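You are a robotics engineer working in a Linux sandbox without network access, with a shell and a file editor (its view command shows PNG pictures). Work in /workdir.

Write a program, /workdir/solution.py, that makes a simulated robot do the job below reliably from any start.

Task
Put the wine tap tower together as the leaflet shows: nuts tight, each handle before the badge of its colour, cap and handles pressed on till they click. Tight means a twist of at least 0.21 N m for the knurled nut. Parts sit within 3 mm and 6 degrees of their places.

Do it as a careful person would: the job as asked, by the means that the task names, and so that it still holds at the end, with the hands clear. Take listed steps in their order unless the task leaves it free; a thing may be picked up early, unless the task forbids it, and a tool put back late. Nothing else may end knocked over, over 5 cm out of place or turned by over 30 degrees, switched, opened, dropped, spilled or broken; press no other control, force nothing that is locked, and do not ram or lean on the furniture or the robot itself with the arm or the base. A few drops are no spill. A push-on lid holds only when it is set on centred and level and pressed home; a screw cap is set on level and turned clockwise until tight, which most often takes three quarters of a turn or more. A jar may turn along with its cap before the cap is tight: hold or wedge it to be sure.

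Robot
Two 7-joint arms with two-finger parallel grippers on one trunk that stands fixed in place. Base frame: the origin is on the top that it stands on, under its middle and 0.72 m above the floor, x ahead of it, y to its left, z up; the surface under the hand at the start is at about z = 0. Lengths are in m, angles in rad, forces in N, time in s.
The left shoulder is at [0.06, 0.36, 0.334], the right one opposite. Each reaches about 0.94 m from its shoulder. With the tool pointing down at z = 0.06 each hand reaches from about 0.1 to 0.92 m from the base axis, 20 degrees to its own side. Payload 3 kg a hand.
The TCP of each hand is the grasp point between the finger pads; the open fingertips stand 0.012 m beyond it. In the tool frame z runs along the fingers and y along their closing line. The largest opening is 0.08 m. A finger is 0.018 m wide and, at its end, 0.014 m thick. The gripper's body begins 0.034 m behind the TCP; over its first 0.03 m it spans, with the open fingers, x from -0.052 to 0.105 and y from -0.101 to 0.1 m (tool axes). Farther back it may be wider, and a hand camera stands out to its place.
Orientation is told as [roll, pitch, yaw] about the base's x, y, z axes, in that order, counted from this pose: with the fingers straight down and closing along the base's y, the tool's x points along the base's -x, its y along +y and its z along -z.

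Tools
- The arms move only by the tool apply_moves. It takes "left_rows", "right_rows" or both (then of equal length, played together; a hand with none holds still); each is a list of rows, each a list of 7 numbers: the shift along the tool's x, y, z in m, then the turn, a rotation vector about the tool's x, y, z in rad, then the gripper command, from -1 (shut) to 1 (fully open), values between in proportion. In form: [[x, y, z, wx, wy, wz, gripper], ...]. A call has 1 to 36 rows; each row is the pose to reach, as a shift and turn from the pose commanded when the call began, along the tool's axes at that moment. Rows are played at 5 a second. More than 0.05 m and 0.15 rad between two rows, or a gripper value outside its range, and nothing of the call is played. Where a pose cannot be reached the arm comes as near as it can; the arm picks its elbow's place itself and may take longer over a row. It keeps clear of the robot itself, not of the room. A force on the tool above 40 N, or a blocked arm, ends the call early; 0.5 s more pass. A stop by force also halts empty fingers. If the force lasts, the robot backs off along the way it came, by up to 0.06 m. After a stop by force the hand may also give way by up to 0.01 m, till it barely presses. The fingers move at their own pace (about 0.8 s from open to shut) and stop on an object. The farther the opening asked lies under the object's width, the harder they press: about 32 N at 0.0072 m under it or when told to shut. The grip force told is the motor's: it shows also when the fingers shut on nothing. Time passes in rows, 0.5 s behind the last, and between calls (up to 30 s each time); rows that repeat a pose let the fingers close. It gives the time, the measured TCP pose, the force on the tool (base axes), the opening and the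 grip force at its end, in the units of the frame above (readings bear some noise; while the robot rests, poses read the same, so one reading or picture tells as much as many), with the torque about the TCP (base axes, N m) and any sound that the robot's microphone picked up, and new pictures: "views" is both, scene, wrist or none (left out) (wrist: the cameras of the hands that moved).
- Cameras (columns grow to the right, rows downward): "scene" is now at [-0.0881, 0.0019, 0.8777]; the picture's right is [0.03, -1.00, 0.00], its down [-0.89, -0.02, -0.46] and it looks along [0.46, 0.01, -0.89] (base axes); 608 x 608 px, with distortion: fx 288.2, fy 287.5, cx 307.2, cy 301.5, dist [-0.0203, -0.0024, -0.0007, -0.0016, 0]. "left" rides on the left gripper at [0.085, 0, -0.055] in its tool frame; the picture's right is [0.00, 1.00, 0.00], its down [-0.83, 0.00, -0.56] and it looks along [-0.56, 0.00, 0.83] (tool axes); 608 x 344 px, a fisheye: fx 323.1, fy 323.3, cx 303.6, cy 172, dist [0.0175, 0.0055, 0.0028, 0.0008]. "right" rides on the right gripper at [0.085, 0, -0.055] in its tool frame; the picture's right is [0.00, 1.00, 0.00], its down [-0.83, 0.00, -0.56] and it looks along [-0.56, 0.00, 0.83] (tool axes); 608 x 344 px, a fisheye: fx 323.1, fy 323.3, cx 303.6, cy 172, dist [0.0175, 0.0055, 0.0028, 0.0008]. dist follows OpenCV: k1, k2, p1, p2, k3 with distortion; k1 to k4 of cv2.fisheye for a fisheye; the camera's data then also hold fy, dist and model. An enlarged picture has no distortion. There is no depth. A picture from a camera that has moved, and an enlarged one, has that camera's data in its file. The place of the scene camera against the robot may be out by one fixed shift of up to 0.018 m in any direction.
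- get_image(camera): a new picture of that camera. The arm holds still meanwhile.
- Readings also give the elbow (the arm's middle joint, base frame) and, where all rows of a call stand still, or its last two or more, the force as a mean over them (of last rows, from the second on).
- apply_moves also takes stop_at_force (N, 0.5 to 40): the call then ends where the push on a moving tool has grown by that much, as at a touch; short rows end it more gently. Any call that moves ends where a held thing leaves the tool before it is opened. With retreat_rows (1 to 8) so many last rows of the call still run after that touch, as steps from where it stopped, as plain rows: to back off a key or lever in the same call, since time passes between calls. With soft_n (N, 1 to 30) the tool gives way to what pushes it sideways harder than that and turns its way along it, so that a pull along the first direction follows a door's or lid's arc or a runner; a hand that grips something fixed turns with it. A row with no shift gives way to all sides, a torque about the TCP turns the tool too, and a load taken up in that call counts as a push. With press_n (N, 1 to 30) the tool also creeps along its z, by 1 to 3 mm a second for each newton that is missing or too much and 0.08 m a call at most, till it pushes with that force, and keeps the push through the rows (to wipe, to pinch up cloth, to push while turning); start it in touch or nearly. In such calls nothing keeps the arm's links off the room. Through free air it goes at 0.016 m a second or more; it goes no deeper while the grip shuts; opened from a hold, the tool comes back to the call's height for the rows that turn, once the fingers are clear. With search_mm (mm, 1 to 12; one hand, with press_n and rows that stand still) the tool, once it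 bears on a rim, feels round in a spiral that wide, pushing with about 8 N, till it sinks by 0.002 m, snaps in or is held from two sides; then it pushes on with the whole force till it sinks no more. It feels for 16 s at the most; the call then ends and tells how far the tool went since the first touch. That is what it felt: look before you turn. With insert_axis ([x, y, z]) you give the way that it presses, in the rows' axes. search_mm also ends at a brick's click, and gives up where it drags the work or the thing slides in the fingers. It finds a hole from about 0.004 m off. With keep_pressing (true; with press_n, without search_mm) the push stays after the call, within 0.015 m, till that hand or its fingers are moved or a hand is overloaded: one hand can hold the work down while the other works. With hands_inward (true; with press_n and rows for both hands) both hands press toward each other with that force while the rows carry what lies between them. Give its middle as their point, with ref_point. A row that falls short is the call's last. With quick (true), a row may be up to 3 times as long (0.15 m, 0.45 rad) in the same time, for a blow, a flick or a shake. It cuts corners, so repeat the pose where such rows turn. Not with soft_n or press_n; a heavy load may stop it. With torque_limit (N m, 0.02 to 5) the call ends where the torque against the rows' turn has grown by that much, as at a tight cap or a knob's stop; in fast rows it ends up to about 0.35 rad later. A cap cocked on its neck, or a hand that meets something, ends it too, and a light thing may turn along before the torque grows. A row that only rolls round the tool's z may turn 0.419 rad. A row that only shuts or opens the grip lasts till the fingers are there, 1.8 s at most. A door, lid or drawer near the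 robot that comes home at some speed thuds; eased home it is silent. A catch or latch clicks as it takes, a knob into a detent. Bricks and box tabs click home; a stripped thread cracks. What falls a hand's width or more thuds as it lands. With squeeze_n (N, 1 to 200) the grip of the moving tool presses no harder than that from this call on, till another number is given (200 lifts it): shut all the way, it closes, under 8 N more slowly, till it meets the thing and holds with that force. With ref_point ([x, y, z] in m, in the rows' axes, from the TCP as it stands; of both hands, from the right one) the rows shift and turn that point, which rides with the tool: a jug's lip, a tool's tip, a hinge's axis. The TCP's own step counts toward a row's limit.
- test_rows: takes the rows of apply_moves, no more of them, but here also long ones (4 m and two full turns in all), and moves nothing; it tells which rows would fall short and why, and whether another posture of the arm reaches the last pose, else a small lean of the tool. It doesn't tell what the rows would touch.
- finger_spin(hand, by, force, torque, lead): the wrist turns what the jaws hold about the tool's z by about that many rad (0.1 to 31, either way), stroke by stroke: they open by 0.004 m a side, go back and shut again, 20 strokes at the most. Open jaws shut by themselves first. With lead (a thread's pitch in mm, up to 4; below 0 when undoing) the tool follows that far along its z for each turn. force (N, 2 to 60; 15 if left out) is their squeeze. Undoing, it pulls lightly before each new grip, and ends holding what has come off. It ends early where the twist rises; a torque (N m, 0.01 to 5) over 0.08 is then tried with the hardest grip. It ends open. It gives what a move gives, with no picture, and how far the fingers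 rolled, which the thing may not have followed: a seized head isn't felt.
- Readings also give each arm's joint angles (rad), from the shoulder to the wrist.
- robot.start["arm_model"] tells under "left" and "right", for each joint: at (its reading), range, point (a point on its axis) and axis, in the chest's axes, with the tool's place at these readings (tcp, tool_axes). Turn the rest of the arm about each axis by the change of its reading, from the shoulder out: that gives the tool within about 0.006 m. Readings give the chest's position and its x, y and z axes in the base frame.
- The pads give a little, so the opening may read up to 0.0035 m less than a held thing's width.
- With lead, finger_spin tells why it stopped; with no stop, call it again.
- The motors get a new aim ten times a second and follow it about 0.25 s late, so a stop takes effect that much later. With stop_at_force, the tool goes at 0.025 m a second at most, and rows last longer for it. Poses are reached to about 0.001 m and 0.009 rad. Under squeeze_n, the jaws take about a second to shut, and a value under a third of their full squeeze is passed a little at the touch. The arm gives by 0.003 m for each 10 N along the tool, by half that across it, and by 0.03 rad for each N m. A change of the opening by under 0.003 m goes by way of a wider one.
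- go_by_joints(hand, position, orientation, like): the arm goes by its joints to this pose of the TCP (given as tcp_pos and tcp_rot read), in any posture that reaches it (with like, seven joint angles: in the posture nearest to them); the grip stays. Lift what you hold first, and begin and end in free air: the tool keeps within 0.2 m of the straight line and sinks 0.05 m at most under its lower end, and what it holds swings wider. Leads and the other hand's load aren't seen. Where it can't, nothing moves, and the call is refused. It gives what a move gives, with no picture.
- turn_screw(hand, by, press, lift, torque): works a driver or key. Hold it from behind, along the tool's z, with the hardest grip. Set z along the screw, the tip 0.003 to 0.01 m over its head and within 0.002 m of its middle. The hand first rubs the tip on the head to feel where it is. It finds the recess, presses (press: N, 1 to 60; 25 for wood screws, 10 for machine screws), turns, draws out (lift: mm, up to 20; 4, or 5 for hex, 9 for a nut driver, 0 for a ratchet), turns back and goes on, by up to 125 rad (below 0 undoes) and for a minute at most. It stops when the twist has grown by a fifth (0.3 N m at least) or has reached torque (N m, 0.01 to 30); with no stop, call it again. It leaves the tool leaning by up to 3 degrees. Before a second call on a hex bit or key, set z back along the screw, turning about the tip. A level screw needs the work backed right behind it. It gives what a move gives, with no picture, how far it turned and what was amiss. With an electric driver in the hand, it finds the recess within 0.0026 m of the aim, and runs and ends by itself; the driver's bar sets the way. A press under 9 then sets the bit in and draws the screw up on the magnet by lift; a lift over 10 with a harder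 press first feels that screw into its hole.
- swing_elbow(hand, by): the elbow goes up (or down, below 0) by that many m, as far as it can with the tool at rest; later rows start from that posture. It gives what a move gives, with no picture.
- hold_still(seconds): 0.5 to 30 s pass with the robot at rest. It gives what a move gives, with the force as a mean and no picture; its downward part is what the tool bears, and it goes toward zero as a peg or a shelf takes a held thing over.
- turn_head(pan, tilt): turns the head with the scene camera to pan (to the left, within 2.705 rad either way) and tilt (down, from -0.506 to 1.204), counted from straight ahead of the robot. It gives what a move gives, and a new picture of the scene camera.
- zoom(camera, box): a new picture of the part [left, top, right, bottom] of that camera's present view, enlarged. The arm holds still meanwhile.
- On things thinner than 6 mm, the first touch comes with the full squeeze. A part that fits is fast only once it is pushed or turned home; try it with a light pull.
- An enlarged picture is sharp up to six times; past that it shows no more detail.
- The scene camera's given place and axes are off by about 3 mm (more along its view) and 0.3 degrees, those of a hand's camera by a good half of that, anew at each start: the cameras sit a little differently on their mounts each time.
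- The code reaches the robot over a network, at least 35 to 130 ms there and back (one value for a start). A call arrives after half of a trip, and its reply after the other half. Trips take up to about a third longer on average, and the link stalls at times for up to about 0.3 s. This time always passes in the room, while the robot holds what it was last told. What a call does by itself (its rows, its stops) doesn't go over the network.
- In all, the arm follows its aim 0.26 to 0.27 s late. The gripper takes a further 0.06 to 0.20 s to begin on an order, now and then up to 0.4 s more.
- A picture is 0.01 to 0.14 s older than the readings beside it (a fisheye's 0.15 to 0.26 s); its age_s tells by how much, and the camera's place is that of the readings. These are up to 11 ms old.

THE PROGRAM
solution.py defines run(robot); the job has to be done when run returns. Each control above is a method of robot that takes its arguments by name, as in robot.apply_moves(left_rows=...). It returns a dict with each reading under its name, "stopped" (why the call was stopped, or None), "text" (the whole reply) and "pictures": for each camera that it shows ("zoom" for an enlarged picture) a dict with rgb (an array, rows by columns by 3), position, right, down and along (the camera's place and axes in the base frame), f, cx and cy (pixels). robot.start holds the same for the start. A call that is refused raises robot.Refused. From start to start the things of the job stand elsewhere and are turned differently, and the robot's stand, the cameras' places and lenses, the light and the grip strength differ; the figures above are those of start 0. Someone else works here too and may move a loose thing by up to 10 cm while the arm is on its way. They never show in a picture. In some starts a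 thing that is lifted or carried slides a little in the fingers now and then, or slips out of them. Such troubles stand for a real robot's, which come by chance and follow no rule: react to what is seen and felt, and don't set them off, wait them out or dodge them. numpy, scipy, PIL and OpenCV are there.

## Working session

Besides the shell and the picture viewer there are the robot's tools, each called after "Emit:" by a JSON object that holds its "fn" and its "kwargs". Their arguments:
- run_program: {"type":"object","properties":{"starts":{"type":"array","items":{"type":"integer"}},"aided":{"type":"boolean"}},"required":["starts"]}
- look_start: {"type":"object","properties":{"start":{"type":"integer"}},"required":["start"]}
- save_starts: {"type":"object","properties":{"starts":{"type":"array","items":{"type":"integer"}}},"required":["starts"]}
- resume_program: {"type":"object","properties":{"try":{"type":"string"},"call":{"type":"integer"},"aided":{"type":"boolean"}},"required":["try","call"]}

Start 0 reads:
clock: 0.0
left_tcp_pos: [0.5493, 0.2799, 0.3736]
left_tcp_rot: [0.0, 0.0, 0.0]
left_contact_force: [-0.5, -0.1, 0.2]
left_wrist_torque: [-0.01, -0.01, 0.0]
left_width: 0.0801
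left_grasp_force: 0.1
left_joint angles: [0.101, -0.185, 0.058, 2.169, 0.012, 1.155, 0.154]
left_elbow: [0.0829, 0.3542, 0.659]
right_tcp_pos: [0.6378, -0.1514, 0.4121]
right_tcp_rot: [0.0, 0.0, 0.0]
right_contact_force: [0.2, -0.5, 0.3]
right_wrist_torque: [0.03, 0.0, 0.03]
right_width: 0.0801
right_grasp_force: 0.1
right_joint angles: [0.26, 0.168, 0.094, 1.648, -0.016, 1.326, 0.358]
right_elbow: [0.1864, -0.318, 0.6308]
chest position: [-0.0001, -0.0001, 0.334]
chest axes: [[1.0, 0.0, 0.0], [0.0, 1.0, 0.0], [0.0, 0.0, 1.0]]
head pan, tilt: [0.026, 1.093]
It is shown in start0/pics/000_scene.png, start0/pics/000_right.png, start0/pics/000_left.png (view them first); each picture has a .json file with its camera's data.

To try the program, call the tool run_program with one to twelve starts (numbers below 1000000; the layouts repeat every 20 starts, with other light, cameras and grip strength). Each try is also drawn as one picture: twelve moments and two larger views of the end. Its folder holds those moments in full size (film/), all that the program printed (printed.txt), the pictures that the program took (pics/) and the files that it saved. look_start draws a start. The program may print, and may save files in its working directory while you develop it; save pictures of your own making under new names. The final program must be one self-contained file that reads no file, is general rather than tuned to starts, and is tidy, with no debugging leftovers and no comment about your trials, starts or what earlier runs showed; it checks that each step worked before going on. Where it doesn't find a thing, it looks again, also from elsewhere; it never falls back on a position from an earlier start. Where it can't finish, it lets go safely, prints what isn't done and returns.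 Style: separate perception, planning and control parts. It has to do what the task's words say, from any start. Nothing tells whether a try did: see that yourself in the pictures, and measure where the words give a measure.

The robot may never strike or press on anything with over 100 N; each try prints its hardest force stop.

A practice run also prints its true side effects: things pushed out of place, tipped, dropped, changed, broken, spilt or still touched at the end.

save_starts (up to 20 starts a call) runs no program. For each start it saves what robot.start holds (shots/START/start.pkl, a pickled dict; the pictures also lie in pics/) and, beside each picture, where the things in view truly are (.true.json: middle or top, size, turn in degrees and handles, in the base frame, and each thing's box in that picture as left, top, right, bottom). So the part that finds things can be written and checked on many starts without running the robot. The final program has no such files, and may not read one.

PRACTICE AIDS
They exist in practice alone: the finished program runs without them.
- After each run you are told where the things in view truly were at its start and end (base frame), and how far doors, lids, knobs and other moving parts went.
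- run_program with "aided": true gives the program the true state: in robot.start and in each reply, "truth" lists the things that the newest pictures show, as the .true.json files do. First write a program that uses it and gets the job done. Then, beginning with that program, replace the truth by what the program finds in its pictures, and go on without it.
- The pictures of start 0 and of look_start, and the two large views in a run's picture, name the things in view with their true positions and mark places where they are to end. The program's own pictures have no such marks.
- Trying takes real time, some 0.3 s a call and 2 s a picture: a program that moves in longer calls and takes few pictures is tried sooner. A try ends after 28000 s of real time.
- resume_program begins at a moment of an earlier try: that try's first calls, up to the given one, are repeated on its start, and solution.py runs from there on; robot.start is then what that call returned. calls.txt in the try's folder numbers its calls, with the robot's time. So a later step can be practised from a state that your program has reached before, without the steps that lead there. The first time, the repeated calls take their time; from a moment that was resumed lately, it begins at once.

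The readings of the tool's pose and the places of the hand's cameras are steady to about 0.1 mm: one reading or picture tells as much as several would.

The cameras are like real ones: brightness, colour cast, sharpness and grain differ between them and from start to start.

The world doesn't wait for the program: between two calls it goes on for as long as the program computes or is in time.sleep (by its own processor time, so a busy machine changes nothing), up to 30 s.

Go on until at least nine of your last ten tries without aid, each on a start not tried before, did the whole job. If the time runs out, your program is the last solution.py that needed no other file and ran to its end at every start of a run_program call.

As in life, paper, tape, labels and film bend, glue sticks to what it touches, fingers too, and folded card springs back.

```bash
cd /workdir; ls -laR . | head -50; cat start0/pics/*.json; nproc; free -g; python3 -V; pip list 2>/dev/null
```

```text
.:
total 16
drwxr-xr-x  4 agent agent 4096 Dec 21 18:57 .
drwxr-xr-x 22 root  root  4096 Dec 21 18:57 ..
drwxr-xr-x  2 agent agent 4096 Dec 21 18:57 pics
drwxr-xr-x  3 agent agent 4096 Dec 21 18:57 start0

./pics:
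total 8
drwxr-xr-x 2 agent agent 4096 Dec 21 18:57 .
drwxr-xr-x 4 agent agent 4096 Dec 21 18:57 ..

./start0:
total 12
drwxr-xr-x 3 agent agent 4096 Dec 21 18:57 .
drwxr-xr-x 4 agent agent 4096 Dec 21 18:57 ..
drwxr-xr-x 2 agent agent 4096 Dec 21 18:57 pics

./start0/pics:
total 1116
drwxr-xr-x 2 agent agent   4096 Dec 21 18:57 .
drwxr-xr-x 3 agent agent   4096 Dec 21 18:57 ..
-rw-r--r-- 1 agent agent    268 Jan  1  1970 000_left.json
-rw-r--r-- 1 agent agent 284095 Jan  1  1970 000_left.png
-rw-r--r-- 1 agent agent    268 Jan  1  1970 000_right.json
-rw-r--r-- 1 agent agent 258834 Jan  1  1970 000_right.png
-rw-r--r-- 1 agent agent    280 Jan  1  1970 000_scene.json
-rw-r--r-- 1 agent agent 573215 Jan  1  1970 000_scene.png
{"position": [0.464, 0.2803, 0.4291], "right": [-0.0009, 1.0, -0.0006], "down": [0.8275, 0.0011, 0.5614], "along": [0.5614, -0.0, -0.8275], "f": 323.1, "cx": 303.6, "cy": 172.0, "fy": 323.3, "dist": [0.0175, 0.0055, 0.0028, 0.0008], "model": "fisheye", "age_s": 0.186}{"position": [0.5523, -0.151, 0.467], "right": [-0.0011, 1.0, -0.0008], "down": [0.8275, 0.0013, 0.5614], "along": [0.5614, -0.0, -0.8275], "f": 323.1, "cx": 303.6, "cy": 172.0, "fy": 323.3, "dist": [0.0175, 0.0055, 0.0028, 0.0008], "model": "fisheye", "age_s": 0.182}{"position": [-0.0881, 0.0019, 0.8777], "right": [0.0256, -0.9997, 0.0], "down": [-0.8874, -0.0227, -0.4604], "along": [0.4603, 0.0118, -0.8877], "f": 288.2, "cx": 307.2, "cy": 301.5, "fy": 287.5, "dist": [-0.0203, -0.0024, -0.0007, -0.0016, 0], "model": "radial", "age_s": 0.051}2
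               total        used        free      shared  buff/cache   available
Mem:               3           0           3           0           0           3
Swap:              0           0           0
Python 3.13.15
```

View /workdir/start0/pics/000_scene.png

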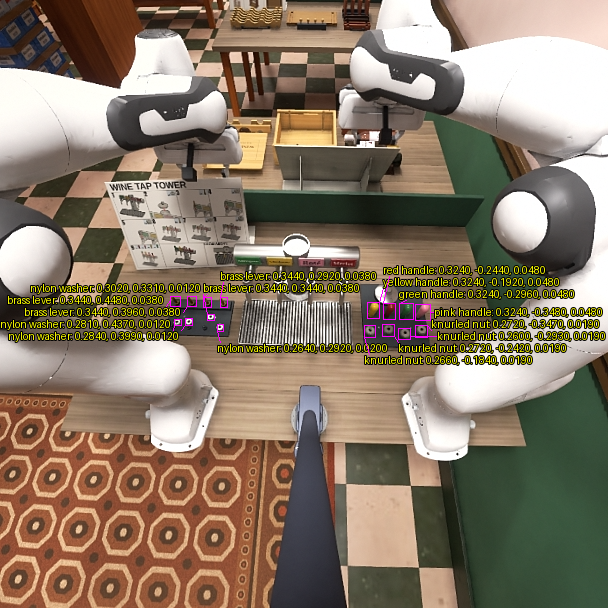

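View /workdir/start0/pics/000_right.png

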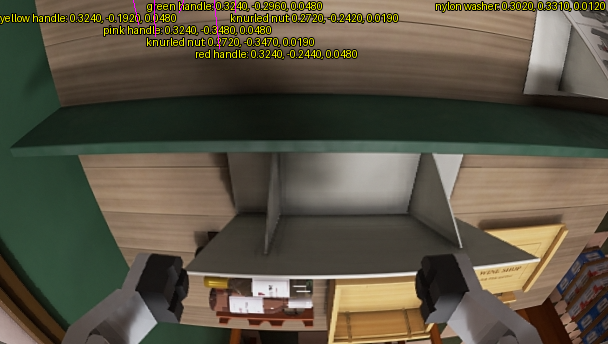

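View /workdir/start0/pics/000_left.png

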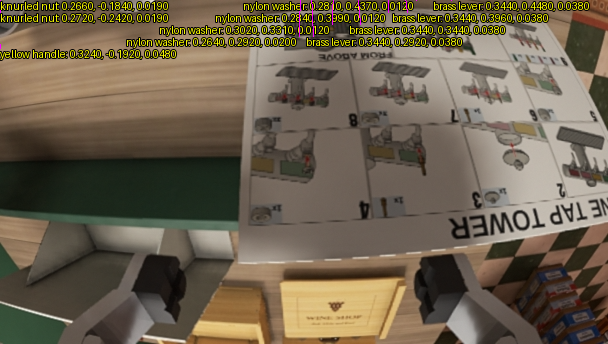

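Emit:
{"fn": "save_starts", "kwargs": {"starts": [0,1,2,3,4,5,6,7,8,9,10,11,12,13,14,15,16,17,18,19]}}

```text
shots/0: start.pkl, pics/000_scene.true.json, pics/000_right.true.json, pics/000_left.true.json
shots/1: start.pkl, pics/000_scene.true.json, pics/000_right.true.json, pics/000_left.true.json
shots/2: start.pkl, pics/000_scene.true.json, pics/000_right.true.json, pics/000_left.true.json
shots/3: start.pkl, pics/000_scene.true.json, pics/000_right.true.json, pics/000_left.true.json
shots/4: start.pkl, pics/000_scene.true.json, pics/000_right.true.json, pics/000_left.true.json
shots/5: start.pkl, pics/000_scene.true.json, pics/000_right.true.json, pics/000_left.true.json
shots/6: start.pkl, pics/000_scene.true.json, pics/000_right.true.json, pics/000_left.true.json
shots/7: start.pkl, pics/000_scene.true.json, pics/000_right.true.json, pics/000_left.true.json
shots/8: start.pkl, pics/000_scene.true.json, pics/000_right.true.json, pics/000_left.true.json
shots/9: start.pkl, pics/000_scene.true.json, pics/000_right.true.json, pics/000_left.true.json
shots/10: start.pkl, pics/000_scene.true.json, pics/000_right.true.json, pics/000_left.true.json
shots/11: start.pkl, pics/000_scene.true.json, pics/000_right.true.json, pics/000_left.true.json
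shots/12: start.pkl, pics/000_scene.true.json, pics/000_right.true.json, pics/000_left.true.json
shots/13: start.pkl, pics/000_scene.true.json, pics/000_right.true.json, pics/000_left.true.json
shots/14: start.pkl, pics/000_scene.true.json, pics/000_right.true.json, pics/000_left.true.json
shots/15: start.pkl, pics/000_scene.true.json, pics/000_right.true.json, pics/000_left.true.json
shots/16: start.pkl, pics/000_scene.true.json, pics/000_right.true.json, pics/000_left.true.json
shots/17: start.pkl, pics/000_scene.true.json, pics/000_right.true.json, pics/000_left.true.json
shots/18: start.pkl, pics/000_scene.true.json, pics/000_right.true.json, pics/000_left.true.json
shots/19: start.pkl, pics/000_scene.true.json, pics/000_right.true.json, pics/000_left.true.json
```

```bash
cd /workdir; cat > solution.py <<'EOF'
import pickle
def run(robot):
    print(robot.start['text'])
    print({k:(v if k not in('pictures','text') else None) for k,v in robot.start.items()})
    for box in ([100,170,260,290],[100,175,180,235],[175,175,255,235],[110,220,190,280],[175,220,255,280],[225,220,375,350],[140,270,250,350],[350,270,450,360]):
        r=robot.zoom(camera='scene',box=box)
        print(r['text'])
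        print({k:(v if k!='rgb' else v.shape) for k,v in r['pictures']['zoom'].items()})
EOF
```

```text
(no output)
```

Emit:
{"fn": "run_program", "kwargs": {"starts": [0], "aided": true}}

```text
start 0: the program ran to its end; ended at 1 s after 8 calls; force stops 0; side effects: none; picture: runs/002_start0/film.png
truly, at the start (base frame, m): brass lever middle [0.344, 0.448, 0.038], turned -90.0 degrees; nylon washer middle [0.281, 0.437, 0.012], turned -94.0 degrees; brass lever middle [0.344, 0.396, 0.038], turned -90.0 degrees; nylon washer middle [0.284, 0.399, 0.012], turned -91.0 degrees; brass lever middle [0.344, 0.344, 0.038], turned -90.0 degrees; nylon washer middle [0.302, 0.331, 0.012], turned -107.0 degrees; brass lever middle [0.344, 0.292, 0.038], turned -90.0 degrees; nylon washer middle [0.264, 0.292, 0.02], turned -90.0 degrees; knurled nut middle [0.266, -0.184, 0.019], turned -88.0 degrees; green handle middle [0.324, -0.296, 0.048], turned -90.0 degrees; knurled nut middle [0.272, -0.242, 0.019], turned -94.0 degrees; yellow handle middle [0.324, -0.192, 0.048], turned -90.0 degrees; knurled nut middle [0.26, -0.293, 0.019], turned -84.0 degrees; pink handle middle [0.324, -0.348, 0.048], turned -90.0 degrees; knurled nut middle [0.272, -0.347, 0.019], turned -85.0 degrees; red handle middle [0.324, -0.244, 0.048], turned -90.0 degrees
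truly, at the end (base frame, m): brass lever middle [0.344, 0.448, 0.038], turned -90.0 degrees; nylon washer middle [0.281, 0.437, 0.012], turned -94.0 degrees; brass lever middle [0.344, 0.396, 0.038], turned -90.0 degrees; nylon washer middle [0.284, 0.399, 0.012], turned -91.0 degrees; brass lever middle [0.344, 0.344, 0.038], turned -90.0 degrees; nylon washer middle [0.302, 0.331, 0.012], turned -107.0 degrees; brass lever middle [0.344, 0.292, 0.038], turned -90.0 degrees; nylon washer middle [0.264, 0.292, 0.02], turned -90.0 degrees; knurled nut middle [0.266, -0.184, 0.019], turned -88.0 degrees; green handle middle [0.324, -0.296, 0.048], turned -90.0 degrees; knurled nut middle [0.272, -0.242, 0.019], turned -94.0 degrees; yellow handle middle [0.324, -0.192, 0.048], turned -90.0 degrees; knurled nut middle [0.26, -0.293, 0.019], turned -84.0 degrees; pink handle middle [0.324, -0.348, 0.048], turned -90.0 degrees; knurled nut middle [0.272, -0.347, 0.019], turned -85.0 degrees; red handle middle [0.324, -0.244, 0.048], turned -90.0 degrees
], [0.0, 1.0, 0.0], [-0.0001, 0.0, -1.0]]}}}
3.74 times; it has an f, cx and cy of its own
{'position': array([-0.0881,  0.0019,  0.8777]), 'right': array([ 0.0256, -0.9997,  0.    ]), 'down': array([-0.8874, -0.0227, -0.4604]), 'along': array([ 0.4603,  0.0118, -0.8877]), 'f': 1078.2, 'cx': 784.4, 'cy': 575.1, 'age_s': 0.051, 'rgb': (608, 608, 3)}
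7.41 times; it has an f, cx and cy of its own
{'position': array([-0.0881,  0.0019,  0.8777]), 'right': array([ 0.0256, -0.9997,  0.    ]), 'down': array([-0.8874, -0.0227, -0.4604]), 'along': array([ 0.4603,  0.0118, -0.8877]), 'f': 2135.4, 'cx': 1553.0, 'cy': 1027.0, 'age_s': 0.039, 'rgb': (608, 608, 3)}
7.54 times; it has an f, cx and cy of its own
{'position': array([-0.0881,  0.0019,  0.8777]), 'right': array([ 0.0256, -0.9997,  0.    ]), 'down': array([-0.8874, -0.0227, -0.4604]), 'along': array([ 0.4603,  0.0118, -0.8877]), 'f': 2172.9, 'cx': 1001.7, 'cy': 1036.4, 'age_s': 0.026, 'rgb': (608, 608, 3)}
7.47 times; it has an f, cx and cy of its own
{'position': array([-0.0881,  0.0019,  0.8777]), 'right': array([ 0.0256, -0.9997,  0.    ]), 'down': array([-0.8874, -0.0227, -0.4604]), 'along': array([ 0.4603,  0.0118, -0.8877]), 'f': 2151.7, 'cx': 1484.2, 'cy': 692.1, 'age_s': 0.026, 'rgb': (608, 608, 3)}
7.56 times; it has an f, cx and cy of its own
{'position': array([-0.0881,  0.0019,  0.8777]), 'right': array([ 0.0256, -0.9997,  0.    ]), 'down': array([-0.8874, -0.0227, -0.4604]), 'along': array([ 0.4603,  0.0118, -0.8877]), 'f': 2180.1, 'cx': 1002.9, 'cy': 695.3, 'age_s': 0.046, 'rgb': (608, 608, 3)}
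4.04 times; it has an f, cx and cy of its own
{'position': array([-0.0881,  0.0019,  0.8777]), 'right': array([ 0.0256, -0.9997,  0.    ]), 'down': array([-0.8874, -0.0227, -0.4604]), 'along': array([ 0.4603,  0.0118, -0.8877]), 'f': 1165.1, 'cx': 332.7, 'cy': 371.0, 'age_s': 0.034, 'rgb': (608, 608, 3)}
5.48 times; it has an f, cx and cy of its own
{'position': array([-0.0881,  0.0019,  0.8777]), 'right': array([ 0.0256, -0.9997,  0.    ]), 'down': array([-0.8874, -0.0227, -0.4604]), 'along': array([ 0.4603,  0.0118, -0.8877]), 'f': 1579.8, 'cx': 921.3, 'cy': 256.4, 'age_s': 0.024, 'rgb': (608, 608, 3)}
6.00 times; it has an f, cx and cy of its own
{'position': array([-0.0881,  0.0019,  0.8777]), 'right': array([ 0.0256, -0.9997,  0.    ]), 'down': array([-0.8874, -0.0227, -0.4604]), 'along': array([ 0.4603,  0.0118, -0.8877]), 'f': 1730.3, 'cx': -257.3, 'cy': 221.5, 'age_s': 0.034, 'rgb': (608, 608, 3)}
```

```bash
cd /workdir; ls -R runs | head -60; cat runs/002_start0/printed.txt | head -c 9000; cat shots/0/pics/000_scene.true.json
```

```text
runs:
002_start0

runs/002_start0:
calls.txt
film
film.png
pics
printed.txt
solution.py

runs/002_start0/film:
00_0s.png
01_0s.png
02_0s.png
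03_0s.png
04_0s.png
05_0s.png
06_1s.png
07_1s.png
08_1s.png
09_1s.png
10_1s.png
11_1s.png

runs/002_start0/pics:
000_left.json
000_left.png
000_right.json
000_right.png
000_scene.json
000_scene.png
001_zoom.json
001_zoom.png
002_zoom.json
002_zoom.png
003_zoom.json
003_zoom.png
004_zoom.json
004_zoom.png
005_zoom.json
005_zoom.png
006_zoom.json
006_zoom.png
007_zoom.json
007_zoom.png
008_zoom.json
008_zoom.png
clock: 0.0
left_tcp_pos: [0.5493, 0.2799, 0.3736]
left_tcp_rot: [0.0, 0.0, 0.0]
left_contact_force: [-0.5, -0.1, 0.2]
left_wrist_torque: [-0.01, -0.01, 0.0]
left_width: 0.0801
left_grasp_force: 0.1
left_joint angles: [0.101, -0.185, 0.058, 2.169, 0.012, 1.155, 0.154]
left_elbow: [0.0829, 0.3542, 0.659]
right_tcp_pos: [0.6378, -0.1514, 0.4121]
right_tcp_rot: [0.0, 0.0, 0.0]
right_contact_force: [0.2, -0.5, 0.3]
right_wrist_torque: [0.03, 0.0, 0.03]
right_width: 0.0801
right_grasp_force: 0.1
right_joint angles: [0.26, 0.168, 0.094, 1.648, -0.016, 1.326, 0.358]
right_elbow: [0.1864, -0.318, 0.6308]
chest position: [-0.0001, -0.0001, 0.334]
chest axes: [[1.0, 0.0, 0.0], [0.0, 1.0, 0.0], [0.0, 0.0, 1.0]]
head pan, tilt: [0.026, 1.093]
{'stopped': None, 'text': None, 'clock': 0.0, 'left_tcp_pos': [0.5493, 0.2799, 0.3736], 'left_tcp_rot': [0.0, 0.0, 0.0], 'left_contact_force': [-0.5, -0.1, 0.2], 'left_wrist_torque': [-0.01, -0.01, 0.0], 'left_width': 0.0801, 'left_grasp_force': 0.1, 'left_joint angles': [0.101, -0.185, 0.058, 2.169, 0.012, 1.155, 0.154], 'left_elbow': [0.0829, 0.3542, 0.659], 'right_tcp_pos': [0.6378, -0.1514, 0.4121], 'right_tcp_rot': [0.0, 0.0, 0.0], 'right_contact_force': [0.2, -0.5, 0.3], 'right_wrist_torque': [0.03, 0.0, 0.03], 'right_width': 0.0801, 'right_grasp_force': 0.1, 'right_joint angles': [0.26, 0.168, 0.094, 1.648, -0.016, 1.326, 0.358], 'right_elbow':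 [0.1864, -0.318, 0.6308], 'chest position': [-0.0001, -0.0001, 0.334], 'chest axes': [[1.0, 0.0, 0.0], [0.0, 1.0, 0.0], [0.0, 0.0, 1.0]], 'head pan, tilt': [0.026, 1.093], 'truth': [{'name': 'brass lever', 'centre': [0.344, 0.448, 0.038], 'size': [0.015, 0.015, 0.059], 'yaw': -90.0, 'tilt': 0, 'foot_top_z': [0.008, 0.067]}, {'name': 'nylon washer', 'centre': [0.281, 0.437, 0.012], 'size': [0.02, 0.019, 0.008], 'yaw': -94.0, 'tilt': 0, 'foot_top_z': [0.008, 0.016]}, {'name': 'brass lever', 'centre': [0.344, 0.396, 0.038], 'size': [0.015, 0.015, 0.059], 'yaw': -90.0, 'tilt': 0, 'foot_top_z': [0.008, 0.067]}, {'name': 'nylon washer', 'centre': [0.284, 0.399, 0.012], 'size': [0.02, 0.019, 0.008], 'yaw': -91.0, 'tilt': 0, 'foot_top_z': [0.008, 0.016]}, {'name': 'brass lever', 'centre': [0.344, 0.344, 0.038], 'size': [0.015, 0.015, 0.059], 'yaw': -90.0, 'tilt': 0, 'foot_top_z': [0.008, 0.067]}, {'name': 'nylon washer', 'centre': [0.302, 0.331, 0.012], 'size': [0.02, 0.019, 0.008], 'yaw': -107.0, 'tilt': 0, 'foot_top_z': [0.008, 0.016]}, {'name': 'brass lever', 'centre': [0.344, 0.292, 0.038], 'size': [0.015, 0.015, 0.059], 'yaw': -90.0, 'tilt': 0, 'foot_top_z': [0.008, 0.067]}, {'name': 'nylon washer', 'centre': [0.264, 0.292, 0.02], 'size': [0.02, 0.019, 0.008], 'yaw': -90.0, 'tilt': 0, 'foot_top_z': [0.016, 0.024]}, {'name': 'knurled nut', 'centre': [0.266, -0.184, 0.019], 'size': [0.032, 0.032, 0.022], 'yaw': -88.0, 'tilt': 0, 'foot_top_z': [0.008, 0.03]}, {'name': 'green handle', 'centre': [0.324, -0.296, 0.048], 'size': [0.026, 0.026, 0.08], 'yaw': -90.0, 'tilt': 0, 'foot_top_z': [0.008, 0.088]}, {'name': 'knurled nut', 'centre': [0.272, -0.242, 0.019], 'size': [0.032, 0.032, 0.022], 'yaw': -94.0, 'tilt': 0, 'foot_top_z': [0.008, 0.03]}, {'name': 'yellow handle', 'centre':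 [0.324, -0.192, 0.048], 'size': [0.026, 0.026, 0.08], 'yaw': -90.0, 'tilt': 0, 'foot_top_z': [0.008, 0.088]}, {'name': 'knurled nut', 'centre': [0.26, -0.293, 0.019], 'size': [0.032, 0.032, 0.022], 'yaw': -84.0, 'tilt': 0, 'foot_top_z': [0.008, 0.03]}, {'name': 'pink handle', 'centre': [0.324, -0.348, 0.048], 'size': [0.026, 0.026, 0.08], 'yaw': -90.0, 'tilt': 0, 'foot_top_z': [0.008, 0.088]}, {'name': 'knurled nut', 'centre': [0.272, -0.347, 0.019], 'size': [0.032, 0.032, 0.022], 'yaw': -85.0, 'tilt': 0, 'foot_top_z': [0.008, 0.03]}, {'name': 'red handle', 'centre': [0.324, -0.244, 0.048], 'size': [0.026, 0.026, 0.08], 'yaw': -90.0, 'tilt': 0, 'foot_top_z': [0.008, 0.088]}], 'pictures': None, 'arm_model': {'left': {'at': [0.10088, -0.18431, 0.05777, 2.16927, 0.01152, 1.15628, 0.15272], 'range': [[-2.86234, 2.86234], [-1.72788, 1.72788], [-2.86234, 2.86234], [0.10472, 3.03687], [-2.86234, 2.86234], [-0.57596, 3.12414], [-3.64774, 2.07694]], 'point': [[0.06, 0.36, 0.0], [0.06, 0.36, 0.0], [0.0024, 0.3658, 0.3107], [0.0825, 0.3529, 0.3258], [0.4625, 0.2934, 0.2466], [0.4625, 0.2934, 0.2466], [0.5495, 0.28, 0.1396]], 'axis': [[0.0, 0.0, -1.0], [0.1006, 0.9949, 0.0], [0.1823, -0.0184, -0.9831], [0.1569, 0.9876, 0.0106], [-0.9046, 0.1394, 0.4027], [0.1523, 0.9883, 0.0], [0.0, 0.0, 1.0]], 'slides': [False, False, False, False, False, False, False], 'tcp': [0.5495, 0.28, 0.0396], 'tool_axes': [[-1.0, 0.0001, 0.0], [0.0001, 1.0, 0.0], [0.0, 0.0, -1.0]]}, 'right': {'at': [0.26005, 0.16738, 0.09442, 1.64777, -0.01606, 1.32715, 0.35709], 'range': [[-2.86234, 2.86234], [-1.72788, 1.72788], [-2.86234, 2.86234], [0.10472, 3.03687], [-2.86234, 2.86234], [-0.57596, 3.12414], [-3.64774, 2.07694]], 'point': [[0.06, -0.36, 0.0], [0.06, -0.36, 0.0], [0.1109, -0.3465, 0.3116], [0.1871, -0.3181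, 0.2979], [0.5554, -0.1822, 0.2853], [0.5554, -0.1822, 0.2853], [0.6378, -0.1514, 0.1783]], 'axis': [[0.0, 0.0, 1.0], [-0.2571, 0.9664, 0.0], [0.161, 0.0428, 0.986], [-0.3458, 0.9382, 0.0157], [0.9092, 0.3392, -0.2413], [-0.3495, 0.9369, 0.0001], [-0.0001, 0.0, -1.0]], 'slides': [False, False, False, False, False, False, False], 'tcp': [0.6378, -0.1514, 0.0783], 'tool_axes': [[-1.0, 0.0, 0.0001], [0.0, 1.0, 0.0], [-0.0001, 0.0, -1.0]]}}}
3.74 times; it has an f, cx and cy of its own
{'position': array([-0.0881,  0.0019,  0.8777]), 'right': array([ 0.0256, -0.9997,  0.    ]), 'down': array([-0.8874, -0.0227, -0.4604]), 'along': array([ 0.4603,  0.0118, -0.8877]), 'f': 1078.2, 'cx': 784.4, 'cy': 575.1, 'age_s': 0.051, 'rgb': (608, 608, 3)}
7.41 times; it has an f, cx and cy of its own
{'position': array([-0.0881,  0.0019,  0.8777]), 'right': array([ 0.0256, -0.9997,  0.    ]), 'down': array([-0.8874, -0.0227, -0.4604]), 'along': array([ 0.4603,  0.0118, -0.8877]), 'f': 2135.4, 'cx': 1553.0, 'cy': 1027.0, 'age_s': 0.039, 'rgb': (608, 608, 3)}
7.54 times; it has an f, cx and cy of its own
{'position': array([-0.0881,  0.0019,  0.8777]), 'right': array([ 0.0256, -0.9997,  0.    ]), 'down': array([-0.8874, -0.0227, -0.4604]), 'along': array([ 0.4603,  0.0118, -0.8877]), 'f': 2172.9, 'cx': 1001.7, 'cy': 1036.4, 'age_s': 0.026, 'rgb': (608, 608, 3)}
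7.47 times; it has an f, cx and cy of its own
{'position': array([-0.0881,  0.0019,  0.8777]), 'right': array([ 0.0256, -0.9997,  0.    ]), 'down': array([-0.8874, -0.0227, -0.4604]), 'along': array([ 0.4603,  0.0118, -0.8877]), 'f': 2151.7, 'cx': 1484.2, 'cy': 692.1, 'age_s': 0.026, 'rgb': (608, 608, 3)}
7.56 times; it has an f, cx and cy of its own
{'position': array([-0.0881,  0.0019,  0.8777]), 'right': array([ 0.0256, -0.9997,  0.    ]), 'down': array([-0.8874, -0.0227, -0.4604]), 'along': array([ 0.4603,  0.0118, -0.8877]), 'f': 2180.1, 'cx': 1002.9, 'cy': 695.3, 'age_s': 0.046, 'rgb': (608, 608, 3)}
4.04 times; it has an f, cx and cy of its own
{'position': array([-0.0881,  0.0019,  0.8777]), 'right': array([ 0.0256, -0.9997,  0.    ]), 'down': array([-0.8874, -0.0227, -0.4604]), 'along': array([ 0.4603,  0.0118, -0.8877]), 'f': 1165.1, 'cx': 332.7, 'cy': 371.0, 'age_s': 0.034, 'rgb': (608, 608, 3)}
5.48 times; it has an f, cx and cy of its own
{'position': array([-0.0881,  0.0019,  0.8777]), 'right': array([ 0.0256, -0.9997,  0.    ]), 'down': array([-0.8874, -0.0227, -0.4604]), 'along': array([ 0.4603,  0.0118, -0.8877]), 'f': 1579.8, 'cx': 921.3, 'cy': 256.4, 'age_s': 0.024, 'rgb': (608, 608, 3)}
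6.00 times; it has an f, cx and cy of its own
{'position': array([-0.0881,  0.0019,  0.8777]), 'right': array([ 0.0256, -0.9997,  0.    ]), 'down': array([-0.8874, -0.0227, -0.4604]), 'along': array([ 0.4603,  0.0118, -0.8877]), 'f': 1730.3, 'cx': -257.3, 'cy': 221.5, 'age_s': 0.034, 'rgb': (608, 608, 3)}
{"time_s": 0.0, "things": [{"name": "brass lever", "centre": [0.344, 0.448, 0.038], "size": [0.015, 0.015, 0.059], "yaw": -90.0, "tilt": 0, "foot_top_z": [0.008, 0.067], "box": [170, 296, 180, 306]}, {"name": "nylon washer", "centre": [0.281, 0.437, 0.012], "size": [0.02, 0.019, 0.008], "yaw": -94.0, "tilt": 0, "foot_top_z": [0.008, 0.016], "box": [174, 319, 181, 325]}, {"name": "brass lever", "centre": [0.344, 0.396, 0.038], "size": [0.015, 0.015, 0.059], "yaw": -90.0, "tilt": 0, "foot_top_z": [0.008, 0.067], "box": [187, 296, 196, 306]}, {"name": "nylon washer", "centre": [0.284, 0.399, 0.012], "size": [0.02, 0.019, 0.008], "yaw": -91.0, "tilt": 0, "foot_top_z": [0.008, 0.016], "box": [185, 318, 192, 325]}, {"name": "brass lever", "centre": [0.344, 0.344, 0.038], "size": [0.015, 0.015, 0.059], "yaw": -90.0, "tilt": 0, "foot_top_z": [0.008, 0.067], "box": [203, 297, 211, 307]}, {"name": "nylon washer", "centre": [0.302, 0.331, 0.012], "size": [0.02, 0.019, 0.008], "yaw": -107.0, "tilt": 0, "foot_top_z": [0.008, 0.016], "box": [207, 314, 214, 320]}, {"name": "brass lever", "centre": [0.344, 0.292, 0.038], "size": [0.015, 0.015, 0.059], "yaw": -90.0, "tilt": 0, "foot_top_z": [0.008, 0.067], "box": [220, 297, 227, 307]}, {"name": "nylon washer", "centre": [0.264, 0.292, 0.02], "size": [0.02, 0.019, 0.008], "yaw": -90.0, "tilt": 0, "foot_top_z": [0.016, 0.024], "box": [217, 324, 223, 331]}, {"name": "knurled nut", "centre": [0.266, -0.184, 0.019], "size": [0.032, 0.032, 0.022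], "yaw": -88.0, "tilt": 0, "foot_top_z": [0.008, 0.03], "box": [364, 325, 375, 337]}, {"name": "green handle", "centre": [0.324, -0.296, 0.048], "size": [0.026, 0.026, 0.08], "yaw": -90.0, "tilt": 0, "foot_top_z": [0.008, 0.088], "box": [399, 303, 413, 319]}, {"name": "knurled nut", "centre": [0.272, -0.242, 0.019], "size": [0.032, 0.032, 0.022], "yaw": -94.0, "tilt": 0, "foot_top_z": [0.008, 0.03], "box": [382, 324, 394, 336]}, {"name": "yellow handle", "centre": [0.324, -0.192, 0.048], "size": [0.026, 0.026, 0.08], "yaw": -90.0, "tilt": 0, "foot_top_z": [0.008, 0.088], "box": [367, 302, 379, 318]}, {"name": "knurled nut", "centre": [0.26, -0.293, 0.019], "size": [0.032, 0.032, 0.022], "yaw": -84.0, "tilt": 0, "foot_top_z": [0.008, 0.03], "box": [398, 328, 410, 339]}, {"name": "pink handle", "centre": [0.324, -0.348, 0.048], "size": [0.026, 0.026, 0.08], "yaw": -90.0, "tilt": 0, "foot_top_z": [0.008, 0.088], "box": [415, 304, 430, 320]}, {"name": "knurled nut", "centre": [0.272, -0.347, 0.019], "size": [0.032, 0.032, 0.022], "yaw": -85.0, "tilt": 0, "foot_top_z": [0.008, 0.03], "box": [415, 325, 427, 337]}, {"name": "red handle", "centre": [0.324, -0.244, 0.048], "size": [0.026, 0.026, 0.08], "yaw": -90.0, "tilt": 0, "foot_top_z": [0.008, 0.088], "box": [383, 303, 395, 319]}]}
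```

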